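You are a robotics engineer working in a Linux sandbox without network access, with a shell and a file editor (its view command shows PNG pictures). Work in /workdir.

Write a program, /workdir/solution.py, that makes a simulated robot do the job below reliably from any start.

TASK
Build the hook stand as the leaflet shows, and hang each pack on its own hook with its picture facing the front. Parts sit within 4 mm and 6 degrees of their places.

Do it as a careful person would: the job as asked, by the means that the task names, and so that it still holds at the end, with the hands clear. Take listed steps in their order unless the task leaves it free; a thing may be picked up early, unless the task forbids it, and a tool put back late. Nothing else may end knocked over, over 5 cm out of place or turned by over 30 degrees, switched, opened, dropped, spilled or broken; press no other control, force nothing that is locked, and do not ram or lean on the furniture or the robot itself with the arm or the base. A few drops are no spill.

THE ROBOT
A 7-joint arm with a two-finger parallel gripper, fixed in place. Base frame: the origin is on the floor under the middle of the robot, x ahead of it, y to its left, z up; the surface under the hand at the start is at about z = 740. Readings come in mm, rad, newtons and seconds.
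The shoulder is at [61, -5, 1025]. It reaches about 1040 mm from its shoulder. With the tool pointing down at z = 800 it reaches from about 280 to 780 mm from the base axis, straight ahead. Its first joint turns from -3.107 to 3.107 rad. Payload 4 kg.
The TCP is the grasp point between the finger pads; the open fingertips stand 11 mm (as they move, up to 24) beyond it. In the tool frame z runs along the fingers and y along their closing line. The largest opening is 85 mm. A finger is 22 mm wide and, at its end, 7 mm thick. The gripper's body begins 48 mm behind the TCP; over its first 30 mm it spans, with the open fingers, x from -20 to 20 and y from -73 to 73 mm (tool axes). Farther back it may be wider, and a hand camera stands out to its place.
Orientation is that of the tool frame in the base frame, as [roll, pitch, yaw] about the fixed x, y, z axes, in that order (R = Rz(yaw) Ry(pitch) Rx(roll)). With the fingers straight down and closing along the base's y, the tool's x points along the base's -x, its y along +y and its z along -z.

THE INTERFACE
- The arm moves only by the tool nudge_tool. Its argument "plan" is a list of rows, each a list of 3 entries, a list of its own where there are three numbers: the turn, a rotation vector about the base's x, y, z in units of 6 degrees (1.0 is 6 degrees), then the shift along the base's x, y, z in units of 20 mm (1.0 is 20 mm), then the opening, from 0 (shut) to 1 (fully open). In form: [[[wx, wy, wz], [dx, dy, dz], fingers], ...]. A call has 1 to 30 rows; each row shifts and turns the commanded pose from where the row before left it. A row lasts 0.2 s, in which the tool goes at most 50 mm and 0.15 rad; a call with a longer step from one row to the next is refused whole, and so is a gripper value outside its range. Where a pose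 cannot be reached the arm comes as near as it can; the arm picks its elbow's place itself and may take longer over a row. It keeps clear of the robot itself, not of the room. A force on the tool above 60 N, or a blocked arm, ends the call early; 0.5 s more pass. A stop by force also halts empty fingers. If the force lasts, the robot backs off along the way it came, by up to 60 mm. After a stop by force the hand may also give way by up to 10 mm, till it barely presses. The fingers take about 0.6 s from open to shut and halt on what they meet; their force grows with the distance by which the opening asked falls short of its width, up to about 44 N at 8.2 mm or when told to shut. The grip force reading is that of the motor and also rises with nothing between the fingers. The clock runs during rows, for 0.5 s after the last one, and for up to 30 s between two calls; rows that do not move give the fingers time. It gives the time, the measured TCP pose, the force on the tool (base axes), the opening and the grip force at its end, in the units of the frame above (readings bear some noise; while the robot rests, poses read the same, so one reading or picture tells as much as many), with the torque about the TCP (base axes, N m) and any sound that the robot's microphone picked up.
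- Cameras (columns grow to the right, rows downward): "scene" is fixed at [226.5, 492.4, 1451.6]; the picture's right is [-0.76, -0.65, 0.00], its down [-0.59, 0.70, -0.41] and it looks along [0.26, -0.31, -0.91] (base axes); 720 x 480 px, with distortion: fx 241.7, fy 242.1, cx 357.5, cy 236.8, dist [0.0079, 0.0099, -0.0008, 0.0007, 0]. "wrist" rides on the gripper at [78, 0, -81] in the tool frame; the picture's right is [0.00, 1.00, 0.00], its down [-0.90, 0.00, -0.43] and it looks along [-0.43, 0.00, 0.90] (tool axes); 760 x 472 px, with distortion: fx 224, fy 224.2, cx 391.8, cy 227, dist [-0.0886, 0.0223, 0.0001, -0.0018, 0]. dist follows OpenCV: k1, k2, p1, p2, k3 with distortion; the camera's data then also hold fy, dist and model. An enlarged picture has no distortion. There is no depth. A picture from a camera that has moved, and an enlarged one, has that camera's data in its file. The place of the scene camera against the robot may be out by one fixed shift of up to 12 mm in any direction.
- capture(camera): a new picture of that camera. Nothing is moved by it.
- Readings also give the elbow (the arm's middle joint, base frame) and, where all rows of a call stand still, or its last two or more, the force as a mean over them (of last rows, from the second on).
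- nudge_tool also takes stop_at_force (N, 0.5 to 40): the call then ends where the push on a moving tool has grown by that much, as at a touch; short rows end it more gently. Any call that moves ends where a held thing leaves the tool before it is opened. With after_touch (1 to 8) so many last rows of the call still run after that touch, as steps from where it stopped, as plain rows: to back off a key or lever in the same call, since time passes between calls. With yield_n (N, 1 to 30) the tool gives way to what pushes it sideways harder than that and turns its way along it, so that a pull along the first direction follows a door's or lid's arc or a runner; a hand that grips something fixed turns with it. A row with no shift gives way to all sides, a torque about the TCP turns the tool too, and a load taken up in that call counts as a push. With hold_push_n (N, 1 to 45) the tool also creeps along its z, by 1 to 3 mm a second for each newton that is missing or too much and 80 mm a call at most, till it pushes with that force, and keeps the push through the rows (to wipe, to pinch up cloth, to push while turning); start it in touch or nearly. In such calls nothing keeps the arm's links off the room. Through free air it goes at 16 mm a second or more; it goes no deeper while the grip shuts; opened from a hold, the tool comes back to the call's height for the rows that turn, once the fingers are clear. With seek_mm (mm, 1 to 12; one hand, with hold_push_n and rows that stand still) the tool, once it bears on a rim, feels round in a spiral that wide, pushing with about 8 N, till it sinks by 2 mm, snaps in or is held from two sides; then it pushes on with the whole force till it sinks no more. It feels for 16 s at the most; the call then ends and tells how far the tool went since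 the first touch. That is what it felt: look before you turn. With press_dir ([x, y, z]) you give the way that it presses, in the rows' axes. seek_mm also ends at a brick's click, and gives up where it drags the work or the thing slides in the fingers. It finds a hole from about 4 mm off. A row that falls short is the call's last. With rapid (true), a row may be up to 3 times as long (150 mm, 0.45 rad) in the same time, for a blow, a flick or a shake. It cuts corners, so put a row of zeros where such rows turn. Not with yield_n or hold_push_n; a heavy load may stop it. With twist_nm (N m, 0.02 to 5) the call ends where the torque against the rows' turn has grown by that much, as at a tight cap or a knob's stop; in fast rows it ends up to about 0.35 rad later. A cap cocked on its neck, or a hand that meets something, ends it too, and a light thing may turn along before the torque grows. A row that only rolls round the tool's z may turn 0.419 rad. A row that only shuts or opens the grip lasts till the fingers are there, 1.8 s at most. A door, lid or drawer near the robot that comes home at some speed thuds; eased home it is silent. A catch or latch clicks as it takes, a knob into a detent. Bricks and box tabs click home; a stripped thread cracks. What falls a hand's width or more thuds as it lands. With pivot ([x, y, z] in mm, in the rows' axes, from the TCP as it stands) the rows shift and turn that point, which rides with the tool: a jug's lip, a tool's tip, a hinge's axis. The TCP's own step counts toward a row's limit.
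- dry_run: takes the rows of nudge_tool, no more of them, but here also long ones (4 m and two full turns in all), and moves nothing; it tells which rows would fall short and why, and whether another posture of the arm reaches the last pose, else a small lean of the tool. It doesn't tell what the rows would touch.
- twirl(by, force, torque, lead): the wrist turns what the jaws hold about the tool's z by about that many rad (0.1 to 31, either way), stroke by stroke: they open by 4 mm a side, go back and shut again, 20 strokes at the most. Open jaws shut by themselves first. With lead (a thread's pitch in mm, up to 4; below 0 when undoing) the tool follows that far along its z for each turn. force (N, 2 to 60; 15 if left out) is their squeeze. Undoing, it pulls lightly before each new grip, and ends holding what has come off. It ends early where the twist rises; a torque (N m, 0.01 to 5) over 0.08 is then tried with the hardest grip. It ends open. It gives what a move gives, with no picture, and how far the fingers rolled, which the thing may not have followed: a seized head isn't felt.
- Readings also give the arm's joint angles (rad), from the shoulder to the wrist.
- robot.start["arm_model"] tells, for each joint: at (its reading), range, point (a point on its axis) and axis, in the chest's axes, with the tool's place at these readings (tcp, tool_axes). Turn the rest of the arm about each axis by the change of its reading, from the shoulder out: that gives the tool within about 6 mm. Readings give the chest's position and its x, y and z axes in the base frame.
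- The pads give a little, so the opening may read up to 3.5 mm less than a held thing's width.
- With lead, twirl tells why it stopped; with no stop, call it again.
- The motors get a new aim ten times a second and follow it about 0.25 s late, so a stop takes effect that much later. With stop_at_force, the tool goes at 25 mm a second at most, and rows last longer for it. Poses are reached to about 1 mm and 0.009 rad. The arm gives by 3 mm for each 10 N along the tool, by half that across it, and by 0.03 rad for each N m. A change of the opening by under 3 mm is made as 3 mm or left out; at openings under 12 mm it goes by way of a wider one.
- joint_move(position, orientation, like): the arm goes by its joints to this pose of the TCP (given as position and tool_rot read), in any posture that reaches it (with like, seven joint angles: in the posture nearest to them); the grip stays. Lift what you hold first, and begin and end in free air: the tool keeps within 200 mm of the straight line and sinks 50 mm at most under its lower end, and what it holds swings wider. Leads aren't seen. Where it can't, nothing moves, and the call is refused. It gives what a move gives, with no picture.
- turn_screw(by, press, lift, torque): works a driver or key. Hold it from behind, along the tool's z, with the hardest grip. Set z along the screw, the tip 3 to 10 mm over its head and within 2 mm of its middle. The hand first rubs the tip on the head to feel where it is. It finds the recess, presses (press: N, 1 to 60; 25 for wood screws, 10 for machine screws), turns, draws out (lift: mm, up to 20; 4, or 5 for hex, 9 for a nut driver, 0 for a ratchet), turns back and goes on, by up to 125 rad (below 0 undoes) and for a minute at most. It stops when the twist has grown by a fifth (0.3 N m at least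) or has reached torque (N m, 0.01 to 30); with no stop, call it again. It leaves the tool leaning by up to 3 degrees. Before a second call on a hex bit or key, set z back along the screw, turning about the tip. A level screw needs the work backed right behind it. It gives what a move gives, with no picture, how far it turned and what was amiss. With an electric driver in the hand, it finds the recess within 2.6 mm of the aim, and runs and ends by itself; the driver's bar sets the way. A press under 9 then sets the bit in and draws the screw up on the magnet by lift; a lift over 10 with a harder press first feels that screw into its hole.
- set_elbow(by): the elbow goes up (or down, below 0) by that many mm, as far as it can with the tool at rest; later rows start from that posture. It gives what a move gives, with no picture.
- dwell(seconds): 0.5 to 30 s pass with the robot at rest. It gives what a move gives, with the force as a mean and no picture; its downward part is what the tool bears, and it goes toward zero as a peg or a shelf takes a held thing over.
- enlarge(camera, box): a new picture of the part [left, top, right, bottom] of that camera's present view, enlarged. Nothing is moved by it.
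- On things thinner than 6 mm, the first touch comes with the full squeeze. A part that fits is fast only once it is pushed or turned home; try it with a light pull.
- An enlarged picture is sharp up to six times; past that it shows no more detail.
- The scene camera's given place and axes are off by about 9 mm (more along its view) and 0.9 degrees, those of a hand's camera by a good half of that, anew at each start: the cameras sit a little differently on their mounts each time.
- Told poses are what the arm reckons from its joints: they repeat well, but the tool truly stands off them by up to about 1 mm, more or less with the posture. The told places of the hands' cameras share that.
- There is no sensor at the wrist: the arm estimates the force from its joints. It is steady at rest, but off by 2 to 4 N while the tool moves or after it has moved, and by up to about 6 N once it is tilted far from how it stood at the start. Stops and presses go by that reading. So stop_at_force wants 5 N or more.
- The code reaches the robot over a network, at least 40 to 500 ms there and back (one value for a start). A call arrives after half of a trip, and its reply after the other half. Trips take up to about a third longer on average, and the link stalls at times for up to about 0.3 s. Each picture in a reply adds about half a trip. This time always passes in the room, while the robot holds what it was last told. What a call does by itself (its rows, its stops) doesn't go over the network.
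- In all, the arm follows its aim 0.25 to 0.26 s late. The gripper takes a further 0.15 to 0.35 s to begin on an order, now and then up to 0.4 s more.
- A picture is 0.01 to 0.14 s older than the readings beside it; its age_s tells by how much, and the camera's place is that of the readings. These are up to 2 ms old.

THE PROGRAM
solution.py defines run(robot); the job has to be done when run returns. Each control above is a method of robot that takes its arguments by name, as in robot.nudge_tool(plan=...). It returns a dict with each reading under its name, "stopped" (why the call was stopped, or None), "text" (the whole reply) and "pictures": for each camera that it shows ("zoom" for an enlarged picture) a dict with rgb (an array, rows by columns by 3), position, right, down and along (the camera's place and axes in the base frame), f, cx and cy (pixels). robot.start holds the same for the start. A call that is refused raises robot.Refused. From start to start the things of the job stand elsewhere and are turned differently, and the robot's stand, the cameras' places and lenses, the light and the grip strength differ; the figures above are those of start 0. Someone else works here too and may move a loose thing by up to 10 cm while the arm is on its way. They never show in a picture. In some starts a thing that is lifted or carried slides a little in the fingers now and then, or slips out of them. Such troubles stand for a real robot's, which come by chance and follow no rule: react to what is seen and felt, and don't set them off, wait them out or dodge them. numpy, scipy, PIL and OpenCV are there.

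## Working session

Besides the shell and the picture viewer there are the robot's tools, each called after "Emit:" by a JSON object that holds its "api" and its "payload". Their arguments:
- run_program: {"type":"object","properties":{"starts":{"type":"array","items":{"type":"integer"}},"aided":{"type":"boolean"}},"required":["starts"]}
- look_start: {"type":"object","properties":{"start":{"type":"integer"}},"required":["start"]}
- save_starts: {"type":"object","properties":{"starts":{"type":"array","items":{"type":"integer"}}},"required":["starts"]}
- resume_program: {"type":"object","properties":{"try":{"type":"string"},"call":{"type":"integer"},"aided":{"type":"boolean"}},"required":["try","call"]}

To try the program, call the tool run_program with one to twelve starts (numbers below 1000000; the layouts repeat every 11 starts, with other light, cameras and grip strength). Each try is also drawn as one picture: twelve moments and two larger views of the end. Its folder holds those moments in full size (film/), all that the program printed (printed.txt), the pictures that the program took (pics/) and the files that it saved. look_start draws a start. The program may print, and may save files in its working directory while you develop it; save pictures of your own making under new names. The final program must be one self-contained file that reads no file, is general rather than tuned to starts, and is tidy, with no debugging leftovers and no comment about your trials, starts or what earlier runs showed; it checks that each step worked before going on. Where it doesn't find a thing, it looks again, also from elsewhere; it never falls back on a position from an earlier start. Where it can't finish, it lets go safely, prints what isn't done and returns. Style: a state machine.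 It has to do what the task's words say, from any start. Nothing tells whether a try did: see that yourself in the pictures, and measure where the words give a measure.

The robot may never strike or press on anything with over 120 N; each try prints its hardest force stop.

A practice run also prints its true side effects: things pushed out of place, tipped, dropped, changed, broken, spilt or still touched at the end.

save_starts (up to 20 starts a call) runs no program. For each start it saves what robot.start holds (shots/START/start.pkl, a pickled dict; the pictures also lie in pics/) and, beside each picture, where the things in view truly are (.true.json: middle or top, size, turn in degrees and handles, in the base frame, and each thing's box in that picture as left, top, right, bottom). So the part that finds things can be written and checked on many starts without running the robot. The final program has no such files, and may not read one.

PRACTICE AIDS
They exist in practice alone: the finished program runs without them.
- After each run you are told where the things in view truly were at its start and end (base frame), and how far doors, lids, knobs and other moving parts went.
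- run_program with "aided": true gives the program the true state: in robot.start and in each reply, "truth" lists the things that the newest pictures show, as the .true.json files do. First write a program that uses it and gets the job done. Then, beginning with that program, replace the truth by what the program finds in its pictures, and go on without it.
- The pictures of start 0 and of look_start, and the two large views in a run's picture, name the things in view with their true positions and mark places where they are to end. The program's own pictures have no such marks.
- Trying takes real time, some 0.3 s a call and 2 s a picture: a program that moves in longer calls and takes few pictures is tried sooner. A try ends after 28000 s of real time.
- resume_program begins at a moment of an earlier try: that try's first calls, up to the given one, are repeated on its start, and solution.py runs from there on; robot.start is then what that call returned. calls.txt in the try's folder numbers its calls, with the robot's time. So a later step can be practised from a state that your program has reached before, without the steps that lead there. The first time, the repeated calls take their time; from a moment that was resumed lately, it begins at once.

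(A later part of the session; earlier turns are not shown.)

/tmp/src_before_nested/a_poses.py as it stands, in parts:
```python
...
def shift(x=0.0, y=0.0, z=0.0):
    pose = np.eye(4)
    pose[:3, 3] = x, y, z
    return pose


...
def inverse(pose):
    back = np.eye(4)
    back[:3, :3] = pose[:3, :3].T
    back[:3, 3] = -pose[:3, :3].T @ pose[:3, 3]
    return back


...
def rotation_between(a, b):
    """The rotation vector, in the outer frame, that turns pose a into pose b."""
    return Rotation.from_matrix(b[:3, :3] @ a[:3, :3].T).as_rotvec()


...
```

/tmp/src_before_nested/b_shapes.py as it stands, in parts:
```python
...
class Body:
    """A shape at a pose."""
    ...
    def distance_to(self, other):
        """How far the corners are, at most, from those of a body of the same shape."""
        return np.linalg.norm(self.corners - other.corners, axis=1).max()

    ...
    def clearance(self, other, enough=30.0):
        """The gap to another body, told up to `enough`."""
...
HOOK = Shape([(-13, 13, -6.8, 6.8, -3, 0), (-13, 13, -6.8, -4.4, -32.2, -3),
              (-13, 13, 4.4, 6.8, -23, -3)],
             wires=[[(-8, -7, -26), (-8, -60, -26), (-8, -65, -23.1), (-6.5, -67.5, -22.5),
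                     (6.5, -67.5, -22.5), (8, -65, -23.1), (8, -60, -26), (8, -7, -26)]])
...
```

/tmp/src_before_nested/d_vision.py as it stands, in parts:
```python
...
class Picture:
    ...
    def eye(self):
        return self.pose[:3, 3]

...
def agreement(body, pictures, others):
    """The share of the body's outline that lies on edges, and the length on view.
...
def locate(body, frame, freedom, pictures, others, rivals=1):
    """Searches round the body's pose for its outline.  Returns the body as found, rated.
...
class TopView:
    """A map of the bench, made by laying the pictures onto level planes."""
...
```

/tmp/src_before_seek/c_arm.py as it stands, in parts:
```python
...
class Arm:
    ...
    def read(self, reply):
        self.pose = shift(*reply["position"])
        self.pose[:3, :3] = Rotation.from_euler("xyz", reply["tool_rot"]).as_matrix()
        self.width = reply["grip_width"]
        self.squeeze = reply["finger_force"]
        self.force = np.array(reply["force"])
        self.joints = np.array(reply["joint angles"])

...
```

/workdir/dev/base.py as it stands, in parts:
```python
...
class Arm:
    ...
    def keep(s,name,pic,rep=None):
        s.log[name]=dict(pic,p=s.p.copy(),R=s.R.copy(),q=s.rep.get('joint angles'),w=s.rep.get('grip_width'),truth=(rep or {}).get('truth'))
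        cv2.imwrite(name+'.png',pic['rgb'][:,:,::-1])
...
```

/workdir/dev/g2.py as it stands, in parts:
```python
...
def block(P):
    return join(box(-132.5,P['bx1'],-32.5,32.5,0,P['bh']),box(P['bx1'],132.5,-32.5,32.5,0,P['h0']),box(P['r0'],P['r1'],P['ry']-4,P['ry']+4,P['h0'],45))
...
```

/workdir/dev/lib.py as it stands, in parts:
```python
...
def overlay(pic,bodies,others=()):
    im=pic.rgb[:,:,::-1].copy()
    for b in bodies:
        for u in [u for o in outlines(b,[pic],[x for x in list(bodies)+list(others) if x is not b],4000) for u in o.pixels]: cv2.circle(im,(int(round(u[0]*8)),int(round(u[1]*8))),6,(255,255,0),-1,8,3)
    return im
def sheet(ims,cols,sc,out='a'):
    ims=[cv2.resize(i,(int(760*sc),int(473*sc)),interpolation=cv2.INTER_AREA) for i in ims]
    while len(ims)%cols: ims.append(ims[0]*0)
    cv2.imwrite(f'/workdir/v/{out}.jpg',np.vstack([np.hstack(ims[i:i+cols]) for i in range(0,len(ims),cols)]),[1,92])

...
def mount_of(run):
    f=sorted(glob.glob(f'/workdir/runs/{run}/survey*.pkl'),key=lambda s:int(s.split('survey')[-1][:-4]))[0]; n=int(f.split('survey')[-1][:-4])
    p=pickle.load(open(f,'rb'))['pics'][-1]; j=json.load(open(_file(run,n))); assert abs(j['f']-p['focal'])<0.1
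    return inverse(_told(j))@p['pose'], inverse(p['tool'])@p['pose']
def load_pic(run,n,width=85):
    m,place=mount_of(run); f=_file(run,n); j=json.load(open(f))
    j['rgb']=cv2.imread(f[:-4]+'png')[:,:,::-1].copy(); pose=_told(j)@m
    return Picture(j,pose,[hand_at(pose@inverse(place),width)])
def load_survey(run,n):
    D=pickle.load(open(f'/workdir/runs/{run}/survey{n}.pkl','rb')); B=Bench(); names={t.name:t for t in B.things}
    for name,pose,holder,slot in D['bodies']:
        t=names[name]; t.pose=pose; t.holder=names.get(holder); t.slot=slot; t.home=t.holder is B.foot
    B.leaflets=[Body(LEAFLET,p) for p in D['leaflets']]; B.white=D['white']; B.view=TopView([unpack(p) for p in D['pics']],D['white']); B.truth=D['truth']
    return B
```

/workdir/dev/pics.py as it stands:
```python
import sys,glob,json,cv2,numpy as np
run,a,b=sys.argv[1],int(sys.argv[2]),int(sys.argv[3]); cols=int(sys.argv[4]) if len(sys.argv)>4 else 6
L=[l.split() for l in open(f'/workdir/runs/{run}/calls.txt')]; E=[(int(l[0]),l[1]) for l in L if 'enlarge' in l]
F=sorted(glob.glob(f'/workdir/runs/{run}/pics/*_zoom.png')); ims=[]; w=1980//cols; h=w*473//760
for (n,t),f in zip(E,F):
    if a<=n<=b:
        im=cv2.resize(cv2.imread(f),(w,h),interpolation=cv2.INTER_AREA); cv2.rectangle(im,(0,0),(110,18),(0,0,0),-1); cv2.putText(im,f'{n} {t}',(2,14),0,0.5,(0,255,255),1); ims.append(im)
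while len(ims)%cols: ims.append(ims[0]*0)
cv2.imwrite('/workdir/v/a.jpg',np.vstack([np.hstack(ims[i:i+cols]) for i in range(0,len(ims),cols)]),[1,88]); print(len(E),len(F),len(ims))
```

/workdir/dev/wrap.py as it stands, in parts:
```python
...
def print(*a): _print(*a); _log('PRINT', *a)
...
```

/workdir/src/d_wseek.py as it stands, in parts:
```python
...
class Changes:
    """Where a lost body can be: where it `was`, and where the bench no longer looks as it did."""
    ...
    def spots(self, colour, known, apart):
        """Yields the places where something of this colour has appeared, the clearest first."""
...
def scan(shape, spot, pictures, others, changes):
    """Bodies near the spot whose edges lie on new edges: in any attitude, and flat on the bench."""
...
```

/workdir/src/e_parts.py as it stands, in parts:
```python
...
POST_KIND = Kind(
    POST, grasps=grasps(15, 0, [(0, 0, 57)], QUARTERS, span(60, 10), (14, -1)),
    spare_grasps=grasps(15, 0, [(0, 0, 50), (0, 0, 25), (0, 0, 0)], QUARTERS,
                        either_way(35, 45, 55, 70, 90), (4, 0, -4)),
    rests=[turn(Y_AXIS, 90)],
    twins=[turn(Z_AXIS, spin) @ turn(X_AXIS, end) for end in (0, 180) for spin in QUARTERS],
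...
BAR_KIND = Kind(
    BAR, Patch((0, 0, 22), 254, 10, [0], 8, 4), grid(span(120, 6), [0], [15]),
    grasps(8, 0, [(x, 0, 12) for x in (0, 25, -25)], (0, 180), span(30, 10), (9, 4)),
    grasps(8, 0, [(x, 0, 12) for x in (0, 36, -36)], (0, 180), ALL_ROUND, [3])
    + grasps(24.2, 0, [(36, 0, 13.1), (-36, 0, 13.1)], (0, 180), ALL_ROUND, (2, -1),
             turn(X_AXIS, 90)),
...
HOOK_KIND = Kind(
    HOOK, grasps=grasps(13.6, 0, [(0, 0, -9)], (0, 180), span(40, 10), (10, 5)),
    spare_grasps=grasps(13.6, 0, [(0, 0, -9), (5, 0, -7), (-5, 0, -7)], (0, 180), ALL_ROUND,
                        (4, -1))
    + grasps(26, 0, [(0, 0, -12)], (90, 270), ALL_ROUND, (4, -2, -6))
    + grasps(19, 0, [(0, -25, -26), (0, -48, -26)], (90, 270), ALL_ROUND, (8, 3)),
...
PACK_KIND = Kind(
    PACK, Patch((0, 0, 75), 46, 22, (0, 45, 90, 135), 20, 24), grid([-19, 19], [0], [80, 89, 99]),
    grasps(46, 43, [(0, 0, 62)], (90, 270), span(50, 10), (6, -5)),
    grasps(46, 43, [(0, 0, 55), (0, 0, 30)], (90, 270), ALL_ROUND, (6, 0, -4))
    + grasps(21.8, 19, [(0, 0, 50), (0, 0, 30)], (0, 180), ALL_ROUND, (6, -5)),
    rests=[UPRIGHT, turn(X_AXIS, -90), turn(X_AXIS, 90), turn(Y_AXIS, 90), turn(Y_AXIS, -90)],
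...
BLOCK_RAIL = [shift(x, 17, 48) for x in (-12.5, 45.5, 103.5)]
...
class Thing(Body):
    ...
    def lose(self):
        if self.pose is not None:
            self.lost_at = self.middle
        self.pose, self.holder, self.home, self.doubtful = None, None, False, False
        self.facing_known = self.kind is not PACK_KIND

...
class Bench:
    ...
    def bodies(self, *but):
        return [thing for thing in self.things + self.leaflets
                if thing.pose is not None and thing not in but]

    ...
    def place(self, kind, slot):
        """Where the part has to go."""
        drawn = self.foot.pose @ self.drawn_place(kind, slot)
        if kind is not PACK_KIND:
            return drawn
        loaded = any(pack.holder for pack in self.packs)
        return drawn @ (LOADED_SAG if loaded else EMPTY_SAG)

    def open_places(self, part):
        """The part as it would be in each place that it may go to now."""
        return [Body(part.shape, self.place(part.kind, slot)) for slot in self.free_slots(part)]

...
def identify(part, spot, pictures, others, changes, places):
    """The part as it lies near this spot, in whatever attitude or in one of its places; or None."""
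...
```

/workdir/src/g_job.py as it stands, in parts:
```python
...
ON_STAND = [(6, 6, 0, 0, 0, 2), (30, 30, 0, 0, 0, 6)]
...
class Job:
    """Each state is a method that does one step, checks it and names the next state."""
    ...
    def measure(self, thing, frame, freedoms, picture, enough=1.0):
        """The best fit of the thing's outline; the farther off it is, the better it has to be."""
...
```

View /workdir/v/a.jpg

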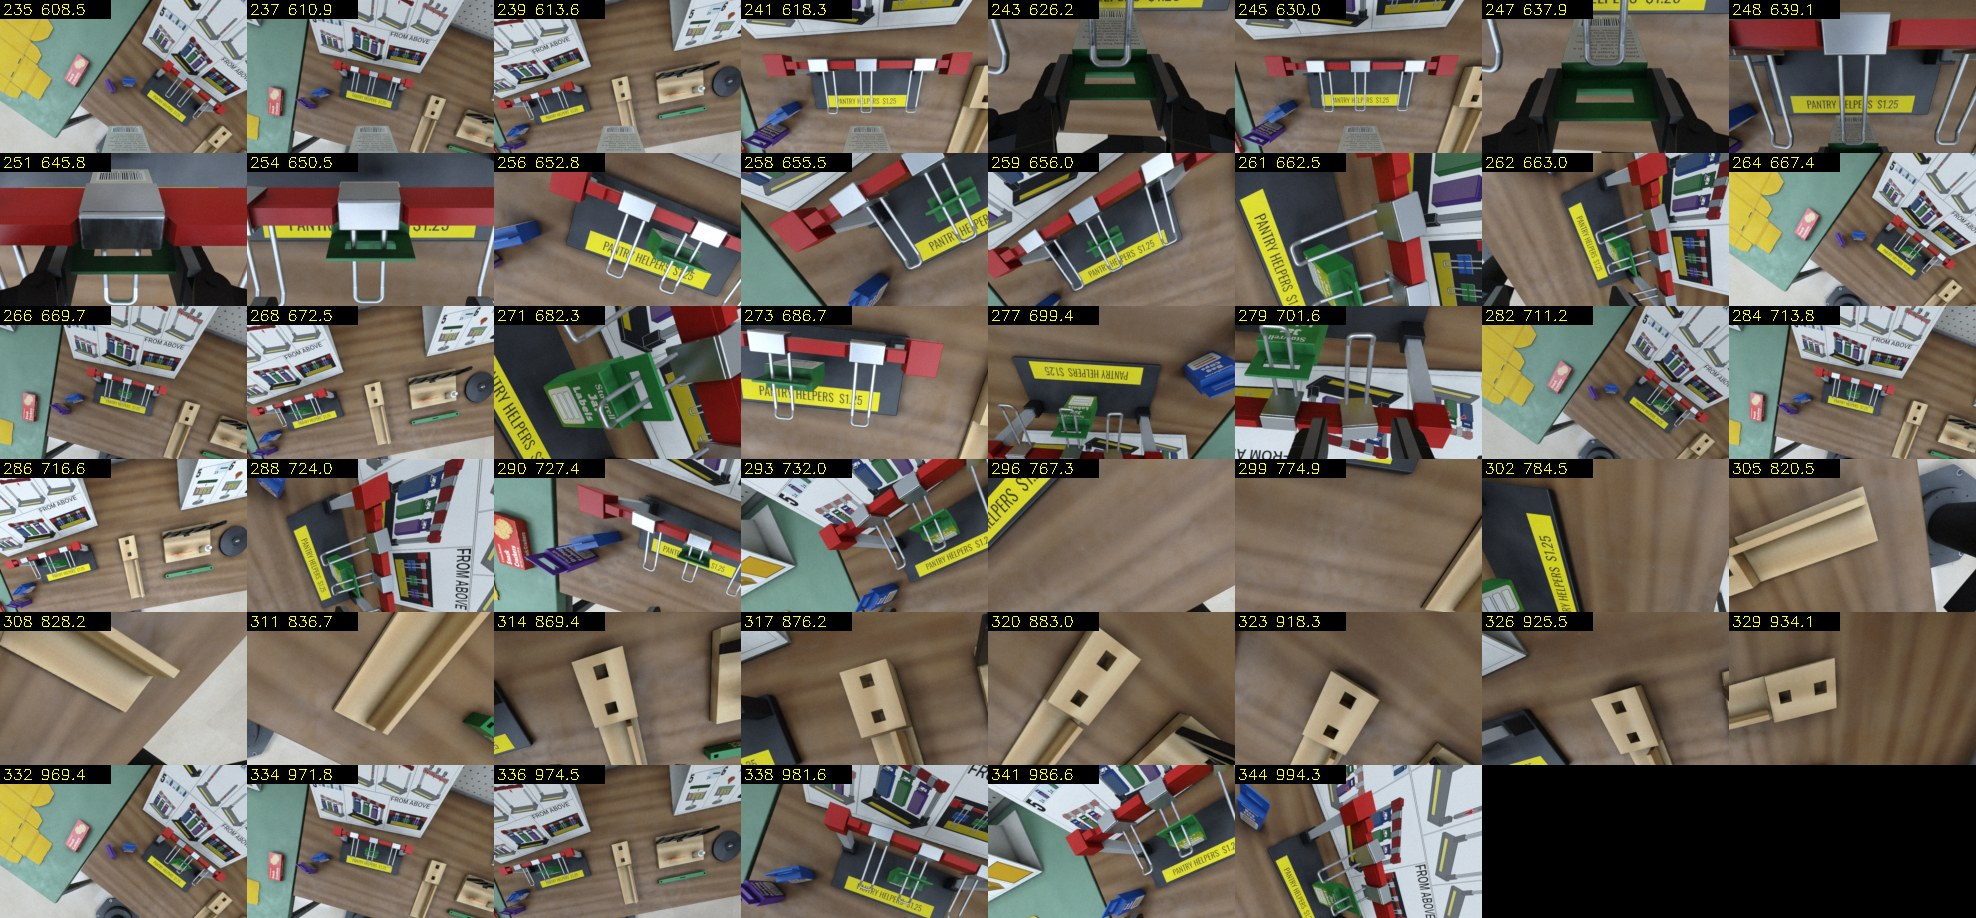

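```bash
cd /workdir && export OMP_NUM_THREADS=1 && cat > dev/d19.py <<'EOF'
exec(open('/workdir/dev/lib.py').read())
run='036_start65'; M=mount_of('037_start65'); mount_of=lambda r:M
B=load_survey('037_start65',13); first=B.view
for p,s in zip(B.posts,(0,1)): p.pose,p.holder,p.slot,p.home=B.place(POST_KIND,s),B.foot,s,True
B.bar.pose,B.bar.holder,B.bar.home=B.place(BAR_KIND,0),B.foot,True
for p,s in zip(B.hooks,(2,1,0)): p.pose,p.holder,p.slot,p.home=B.place(HOOK_KIND,s),B.foot,s,True
h=B.hooks[2]; J=Job.__new__(Job); J.bench=B
def rel(f,ref): d=inverse(ref)@f.pose; return f'r{f.rating:.2f} v{f.on_view:.0f} m{f.merit:.1f} {d[:3,3].round(1)} {np.degrees(rotation_between(np.eye(4),d)).round(1)}'
if __name__=='__main__':
    pic=load_pic(run,211,14); keep=h.pose; h.pose=shift(z=38)@h.pose
    for t in (B.bar,B.foot):
        for fr in ON_STAND: print(t.name,fr,rel(locate(t,shift(*t.middle),fr,[pic],B.bodies(t),6),t.pose))
        print('  measure',rel(J.measure(t,shift(*t.middle),ON_STAND,pic),t.pose))
    h.pose=keep; g=B.packs[1]; g.pose,g.holder=B.place(PACK_KIND,1),B.foot
    true=Body(HOOK,keep@shift(12.5,-2,3))
    view=TopView([load_pic(run,n) for n in (282,284,286)],B.white); h.lose()
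    ch=Changes(view,first,Body(HOOK,B.block.pose@BLOCK_RAIL[2]))
    print('spots',[s.round() for s in itertools.islice(ch.spots('steel',[o for o in B.parts if o.pose is not None],HOOK.radius),6)],true.middle)
    ims=[]
    for ns in ((288,290,293),(338,341,344)):
        P=[load_pic(run,n) for n in ns]; place=B.open_places(h)
        f=locate(true,shift(*true.middle),(3,3,3,5,5,5),P,B.bodies(),6); print('near truth',rel(f,keep),[round(f.clearance(o),1) for o in B.bodies() if f.clearance(o)<3],[round(agreement(f,[p],B.bodies())[0],2) for p in P])
        ims+=[overlay(p,[f],B.bodies()) for p in P]
        G=scan(HOOK,place[0].middle,P,B.bodies(),ch); print('scan best dist',sorted((round(x.distance_to(f)),i) for i,x in enumerate(G))[:3])
        r=identify(h,place[0].middle,P,B.bodies(),ch,place); print('identify',r and rel(r,keep))
    sheet(ims,3,0.85)
EOF
python3 dev/d19.py
```

```text
Traceback (most recent call last):
  File "/workdir/dev/d19.py", line 3, in <module>
    B=load_survey('037_start65',13); first=B.view
  File "<string>", line 50, in load_survey
FileNotFoundError: [Errno 2] No such file or directory: '/workdir/runs/037_start65/survey13.pkl'
```

View /workdir/v/a.jpg

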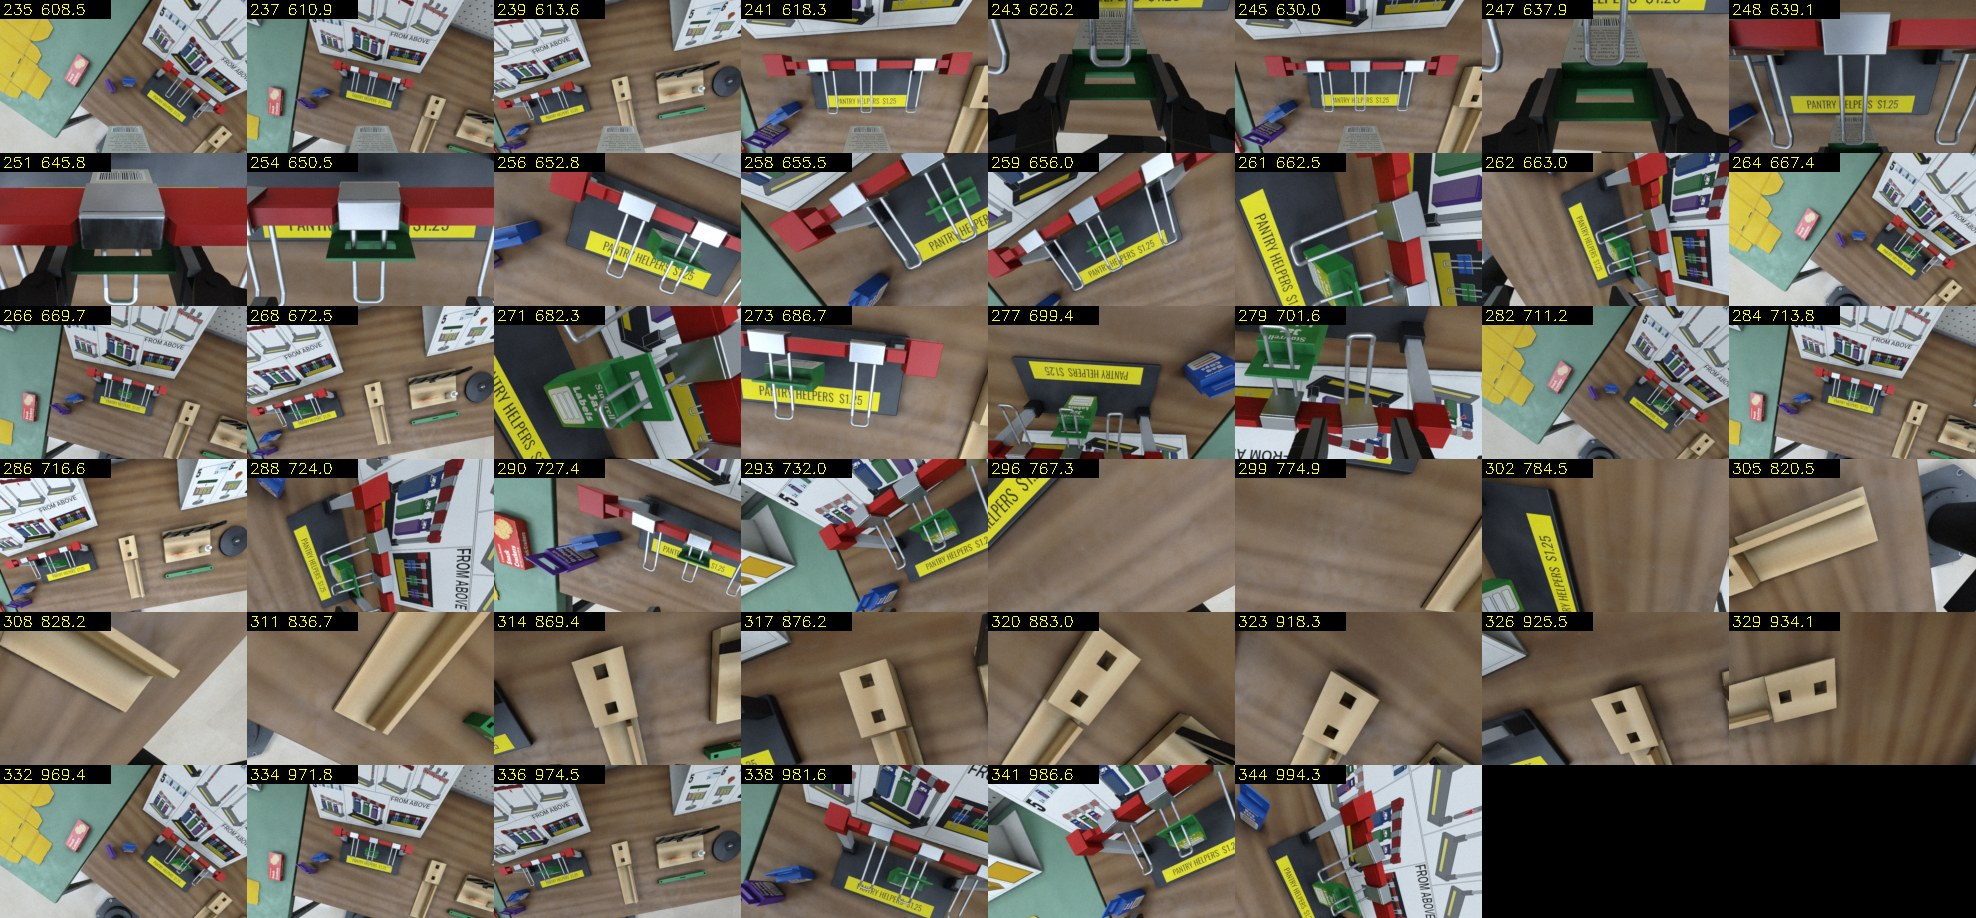

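```bash
cd /workdir && export OMP_NUM_THREADS=1 && ls runs/037_start65/survey*; N=$(ls runs/037_start65/survey* | sed 's/.*survey//; s/.pkl//' | sort -n | head -1); sed -i "s/load_survey('037_start65',13)/load_survey('037_start65',$N)/" dev/d19.py && python3 dev/d19.py
```

```text
runs/037_start65/survey14.pkl
runs/037_start65/survey29.pkl
crossbar (6, 6, 0, 0, 0, 2) r0.61 v318 m4.6 [-4.4 -0.7  0. ] [-0.   0.  -0.1]
crossbar (30, 30, 0, 0, 0, 6) r0.73 v304 m6.6 [-1.1 -0.7  0. ] [-0.  -0.  -0.1]
  measure r0.61 v318 m4.6 [-4.4 -0.7  0. ] [-0.   0.  -0.1]
foot (6, 6, 0, 0, 0, 2) r0.86 v1979 m22.6 [ 1.6 -0.7 -0. ] [-0.  -0.  -0.1]
foot (30, 30, 0, 0, 0, 6) r0.86 v1979 m22.6 [ 1.6 -0.7 -0. ] [-0.  -0.  -0.1]
  measure r0.86 v1979 m22.6 [ 1.6 -0.7 -0. ] [-0.  -0.  -0.1]
spots [array([296., 339., 748.]), array([390., 176., 748.]), array([535., 288., 775.]), array([570., 324., 775.]), array([427., 142., 775.]), array([291., 534., 890.])] [279.88 535.08 892.9 ]
near truth r0.83 v767 m13.2 [12.  -5.9  3.2] [  5.6 -10.4  -0.6] [np.float64(-4.0)] [np.float64(0.87), np.float64(0.79), np.float64(0.67)]
scan best dist [(8, 0), (9, 1), (14, 2)]
identify None
near truth r0.82 v824 m13.6 [11.7 -5.9  2.9] [  5.6 -10.3  -0.5] [np.float64(-4.0)] [np.float64(0.78), np.float64(0.69), np.float64(0.86)]
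scan best dist [(8, 0), (9, 8), (13, 1)]
identify None
```

```bash
cd /workdir && python3 dev/pics.py 036_start69 90 215 8; cat > dev/d20.py <<'EOF'
import re,glob,numpy as np,collections
R=collections.defaultdict(list)
for f in sorted(glob.glob('/workdir/runs/0[23]*/log.txt')):
    L=open(f).read().split('\n')
    for i,l in enumerate(L):
        if l.startswith('RELEASE'):
            j=i-1
            while j>0 and not re.match(r' m\d+|[A-Z]',L[j]): j-=1
            m=re.match(r' m\d+ (.*) r([\d.]+) v(\d+) f\d+ d\[(.*?)\] \[(.*?)\]',L[j])
            k=j
            while not re.match('[A-Z_]+ ',L[k]) or L[k].startswith('PRINT'): k-=1
            if m and L[k].startswith('INSERT'):
                d=np.linalg.norm(np.array(m[4].split(),float)); R['pack' if 'pack' in m[1] else m[1][:4]].append((round(d,1),float(m[2]),f.split('/')[-2][:13],m[4]))
for k,v in R.items(): print(k,len(v),sorted(v)[::-1][:7])
EOF
python3 dev/d20.py
```

```text
174 174 48
post 47 [(np.float64(2.9), 0.73, '021_start9', '-0.   2.6 -1.2'), (np.float64(1.9), 0.88, '032_start54', '-0.6 -0.1 -1.8'), (np.float64(1.5), 0.84, '032_start53', '-0.2 -1.5  0.2'), (np.float64(1.3), 0.76, '021_start7', '-1.3 -0.  -0. '), (np.float64(1.0), 0.85, '032_start56', '-0.2  0.  -1. '), (np.float64(0.9), 0.84, '024_start34', '-0.   0.3 -0.8'), (np.float64(0.8), 0.83, '021_start8', ' 0.2  0.1 -0.8')]
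cros 21 [(np.float64(1.7), 0.84, '024_start34', '-1.6  0.  -0.5'), (np.float64(0.5), 0.88, '035_start63', '-0.   0.1  0.5'), (np.float64(0.3), 0.9, '023_start0', '0.  0.  0.3'), (np.float64(0.3), 0.71, '021_start8', '0.1 0.  0.3'), (np.float64(0.2), 0.91, '032_start53', '-0.   0.1 -0.2'), (np.float64(0.2), 0.91, '030_start41', ' 0.  -0.   0.2'), (np.float64(0.2), 0.85, '037_start65', '-0.  -0.1 -0.2')]
hook 62 [(np.float64(3.5), 0.8, '021_start3', ' 2.7  0.1 -2.3'), (np.float64(3.2), 0.86, '037_start69', ' 0.6 -0.  -3.1'), (np.float64(2.4), 0.77, '021_start3', ' 1.8 -0.3 -1.5'), (np.float64(1.9), 0.73, '021_start7', ' 1.5  0.2 -1.1'), (np.float64(1.8), 0.8, '020_start5', ' 1.3 -0.  -1.3'), (np.float64(1.7), 0.76, '021_start7', '-1.3 -0.5  1. '), (np.float64(1.6), 0.78, '021_start3', ' 1.2 -0.  -1.1')]
pack 56 [(np.float64(7.7), 0.89, '037_start69', '-0.  -6.7 -3.7'), (np.float64(3.5), 0.68, '037_start65', '-0.1 -2.  -2.9'), (np.float64(3.3), 0.65, '023_start0', '-0.4 -1.  -3.1'), (np.float64(2.6), 0.9, '020_start5', ' 0.3 -1.  -2.4'), (np.float64(2.5), 0.79, '024_start35', '-0.3 -0.9 -2.3'), (np.float64(2.5), 0.69, '032_start53', '-0.4 -1.  -2.3'), (np.float64(2.4), 0.9, '022_start9', '-0.1 -1.  -2.2')]
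```

View /workdir/v/a.jpg

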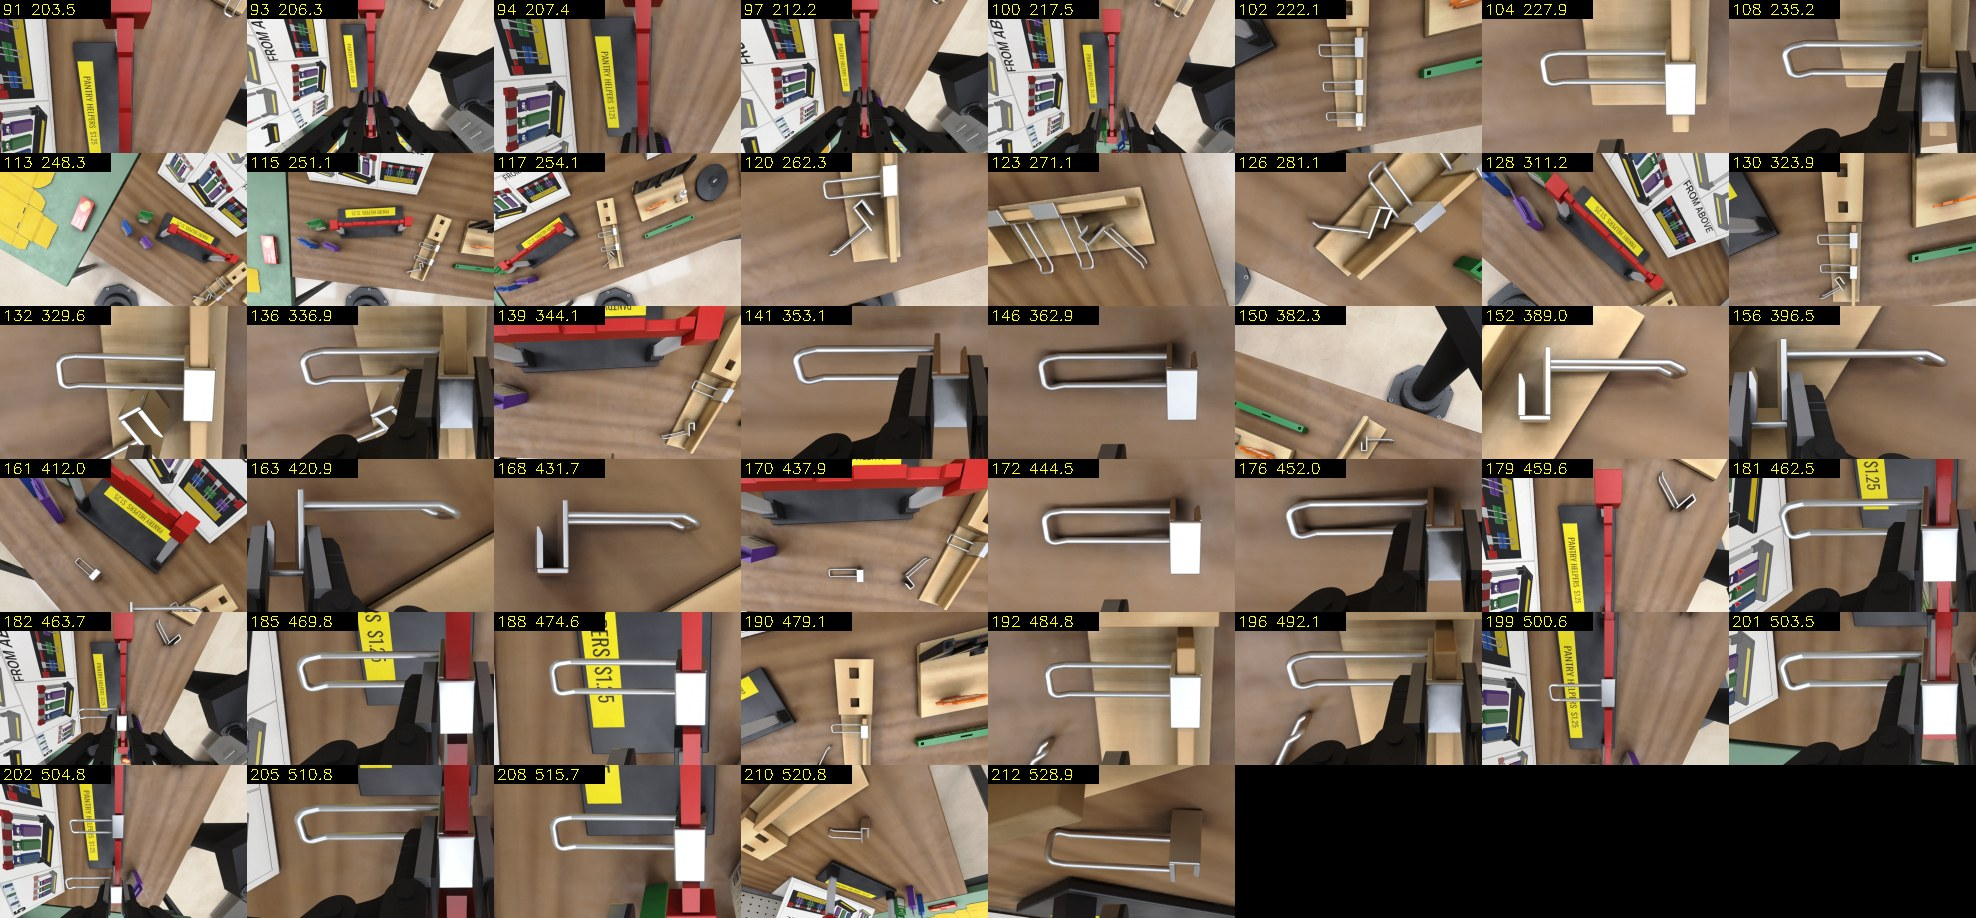

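```bash
cd /workdir && python3 dev/pics.py 036_start69 208 232 4; sed -n 208,232p runs/036_start69/calls.txt | tr '\n' ';'; echo; python3 - <<'EOF'
import glob,json
run='036_start69'
E=[int(l.split()[0]) for l in open(f'/workdir/runs/{run}/calls.txt') if 'enlarge' in l]
for n,f in zip(E,sorted(glob.glob(f'/workdir/runs/{run}/pics/*_zoom.json'))):
    if 160<=n<=170 or 208<=n<=232: j=json.load(open(f)); print(n,j['position'],j['along'])
EOF
```

```text
174 174 12
208 515.7 s enlarge;209 520.5 s nudge_tool;210 520.8 s enlarge;211 528.7 s nudge_tool;212 528.9 s enlarge;213 530.5 s nudge_tool;214 534.5 s nudge_tool;215 536.1 s nudge_tool;216 536.4 s enlarge;217 538.4 s nudge_tool;218 544.5 s nudge_tool;219 550.9 s nudge_tool;220 551.1 s enlarge;221 553.7 s nudge_tool;222 553.9 s enlarge;223 556.7 s nudge_tool;224 556.9 s enlarge;225 562.1 s nudge_tool;226 565.0 s nudge_tool;227 565.3 s enlarge;228 568.0 s nudge_tool;229 572.0 s nudge_tool;230 572.3 s enlarge;231 575.6 s nudge_tool;232 579.6 s nudge_tool;
161 [447.5, 289.3, 1074.0] [-0.0043, 0.0703, -0.9975]
163 [447.9, 290.0, 905.0] [-0.0057, 0.0709, -0.9975]
168 [449.5, 254.4, 940.4] [-0.0056, 0.0764, -0.997]
170 [414.9, 430.7, 1042.2] [-0.208, -0.3874, -0.8982]
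208 [434.0, 467.8, 1062.7] [-0.3477, 0.2537, -0.9027]
210 [464.3, 96.0, 963.1] [-0.0714, 0.9382, -0.3385]
212 [464.0, 96.7, 820.6] [-0.0714, 0.9384, -0.338]
216 [455.0, 147.5, 769.7] [-0.0348, 0.9432, -0.3305]
220 [163.8, 489.5, 1363.6] [-0.0545, -0.2582, -0.9645]
222 [368.6, 394.7, 1364.0] [-0.162, -0.211, -0.9639]
224 [518.3, 203.9, 1363.0] [-0.2477, -0.1111, -0.9624]
227 [462.9, 392.5, 961.7] [-0.51, -0.4997, -0.7001]
230 [478.2, 258.1, 962.9] [-0.3074, -0.3013, -0.9026]
```

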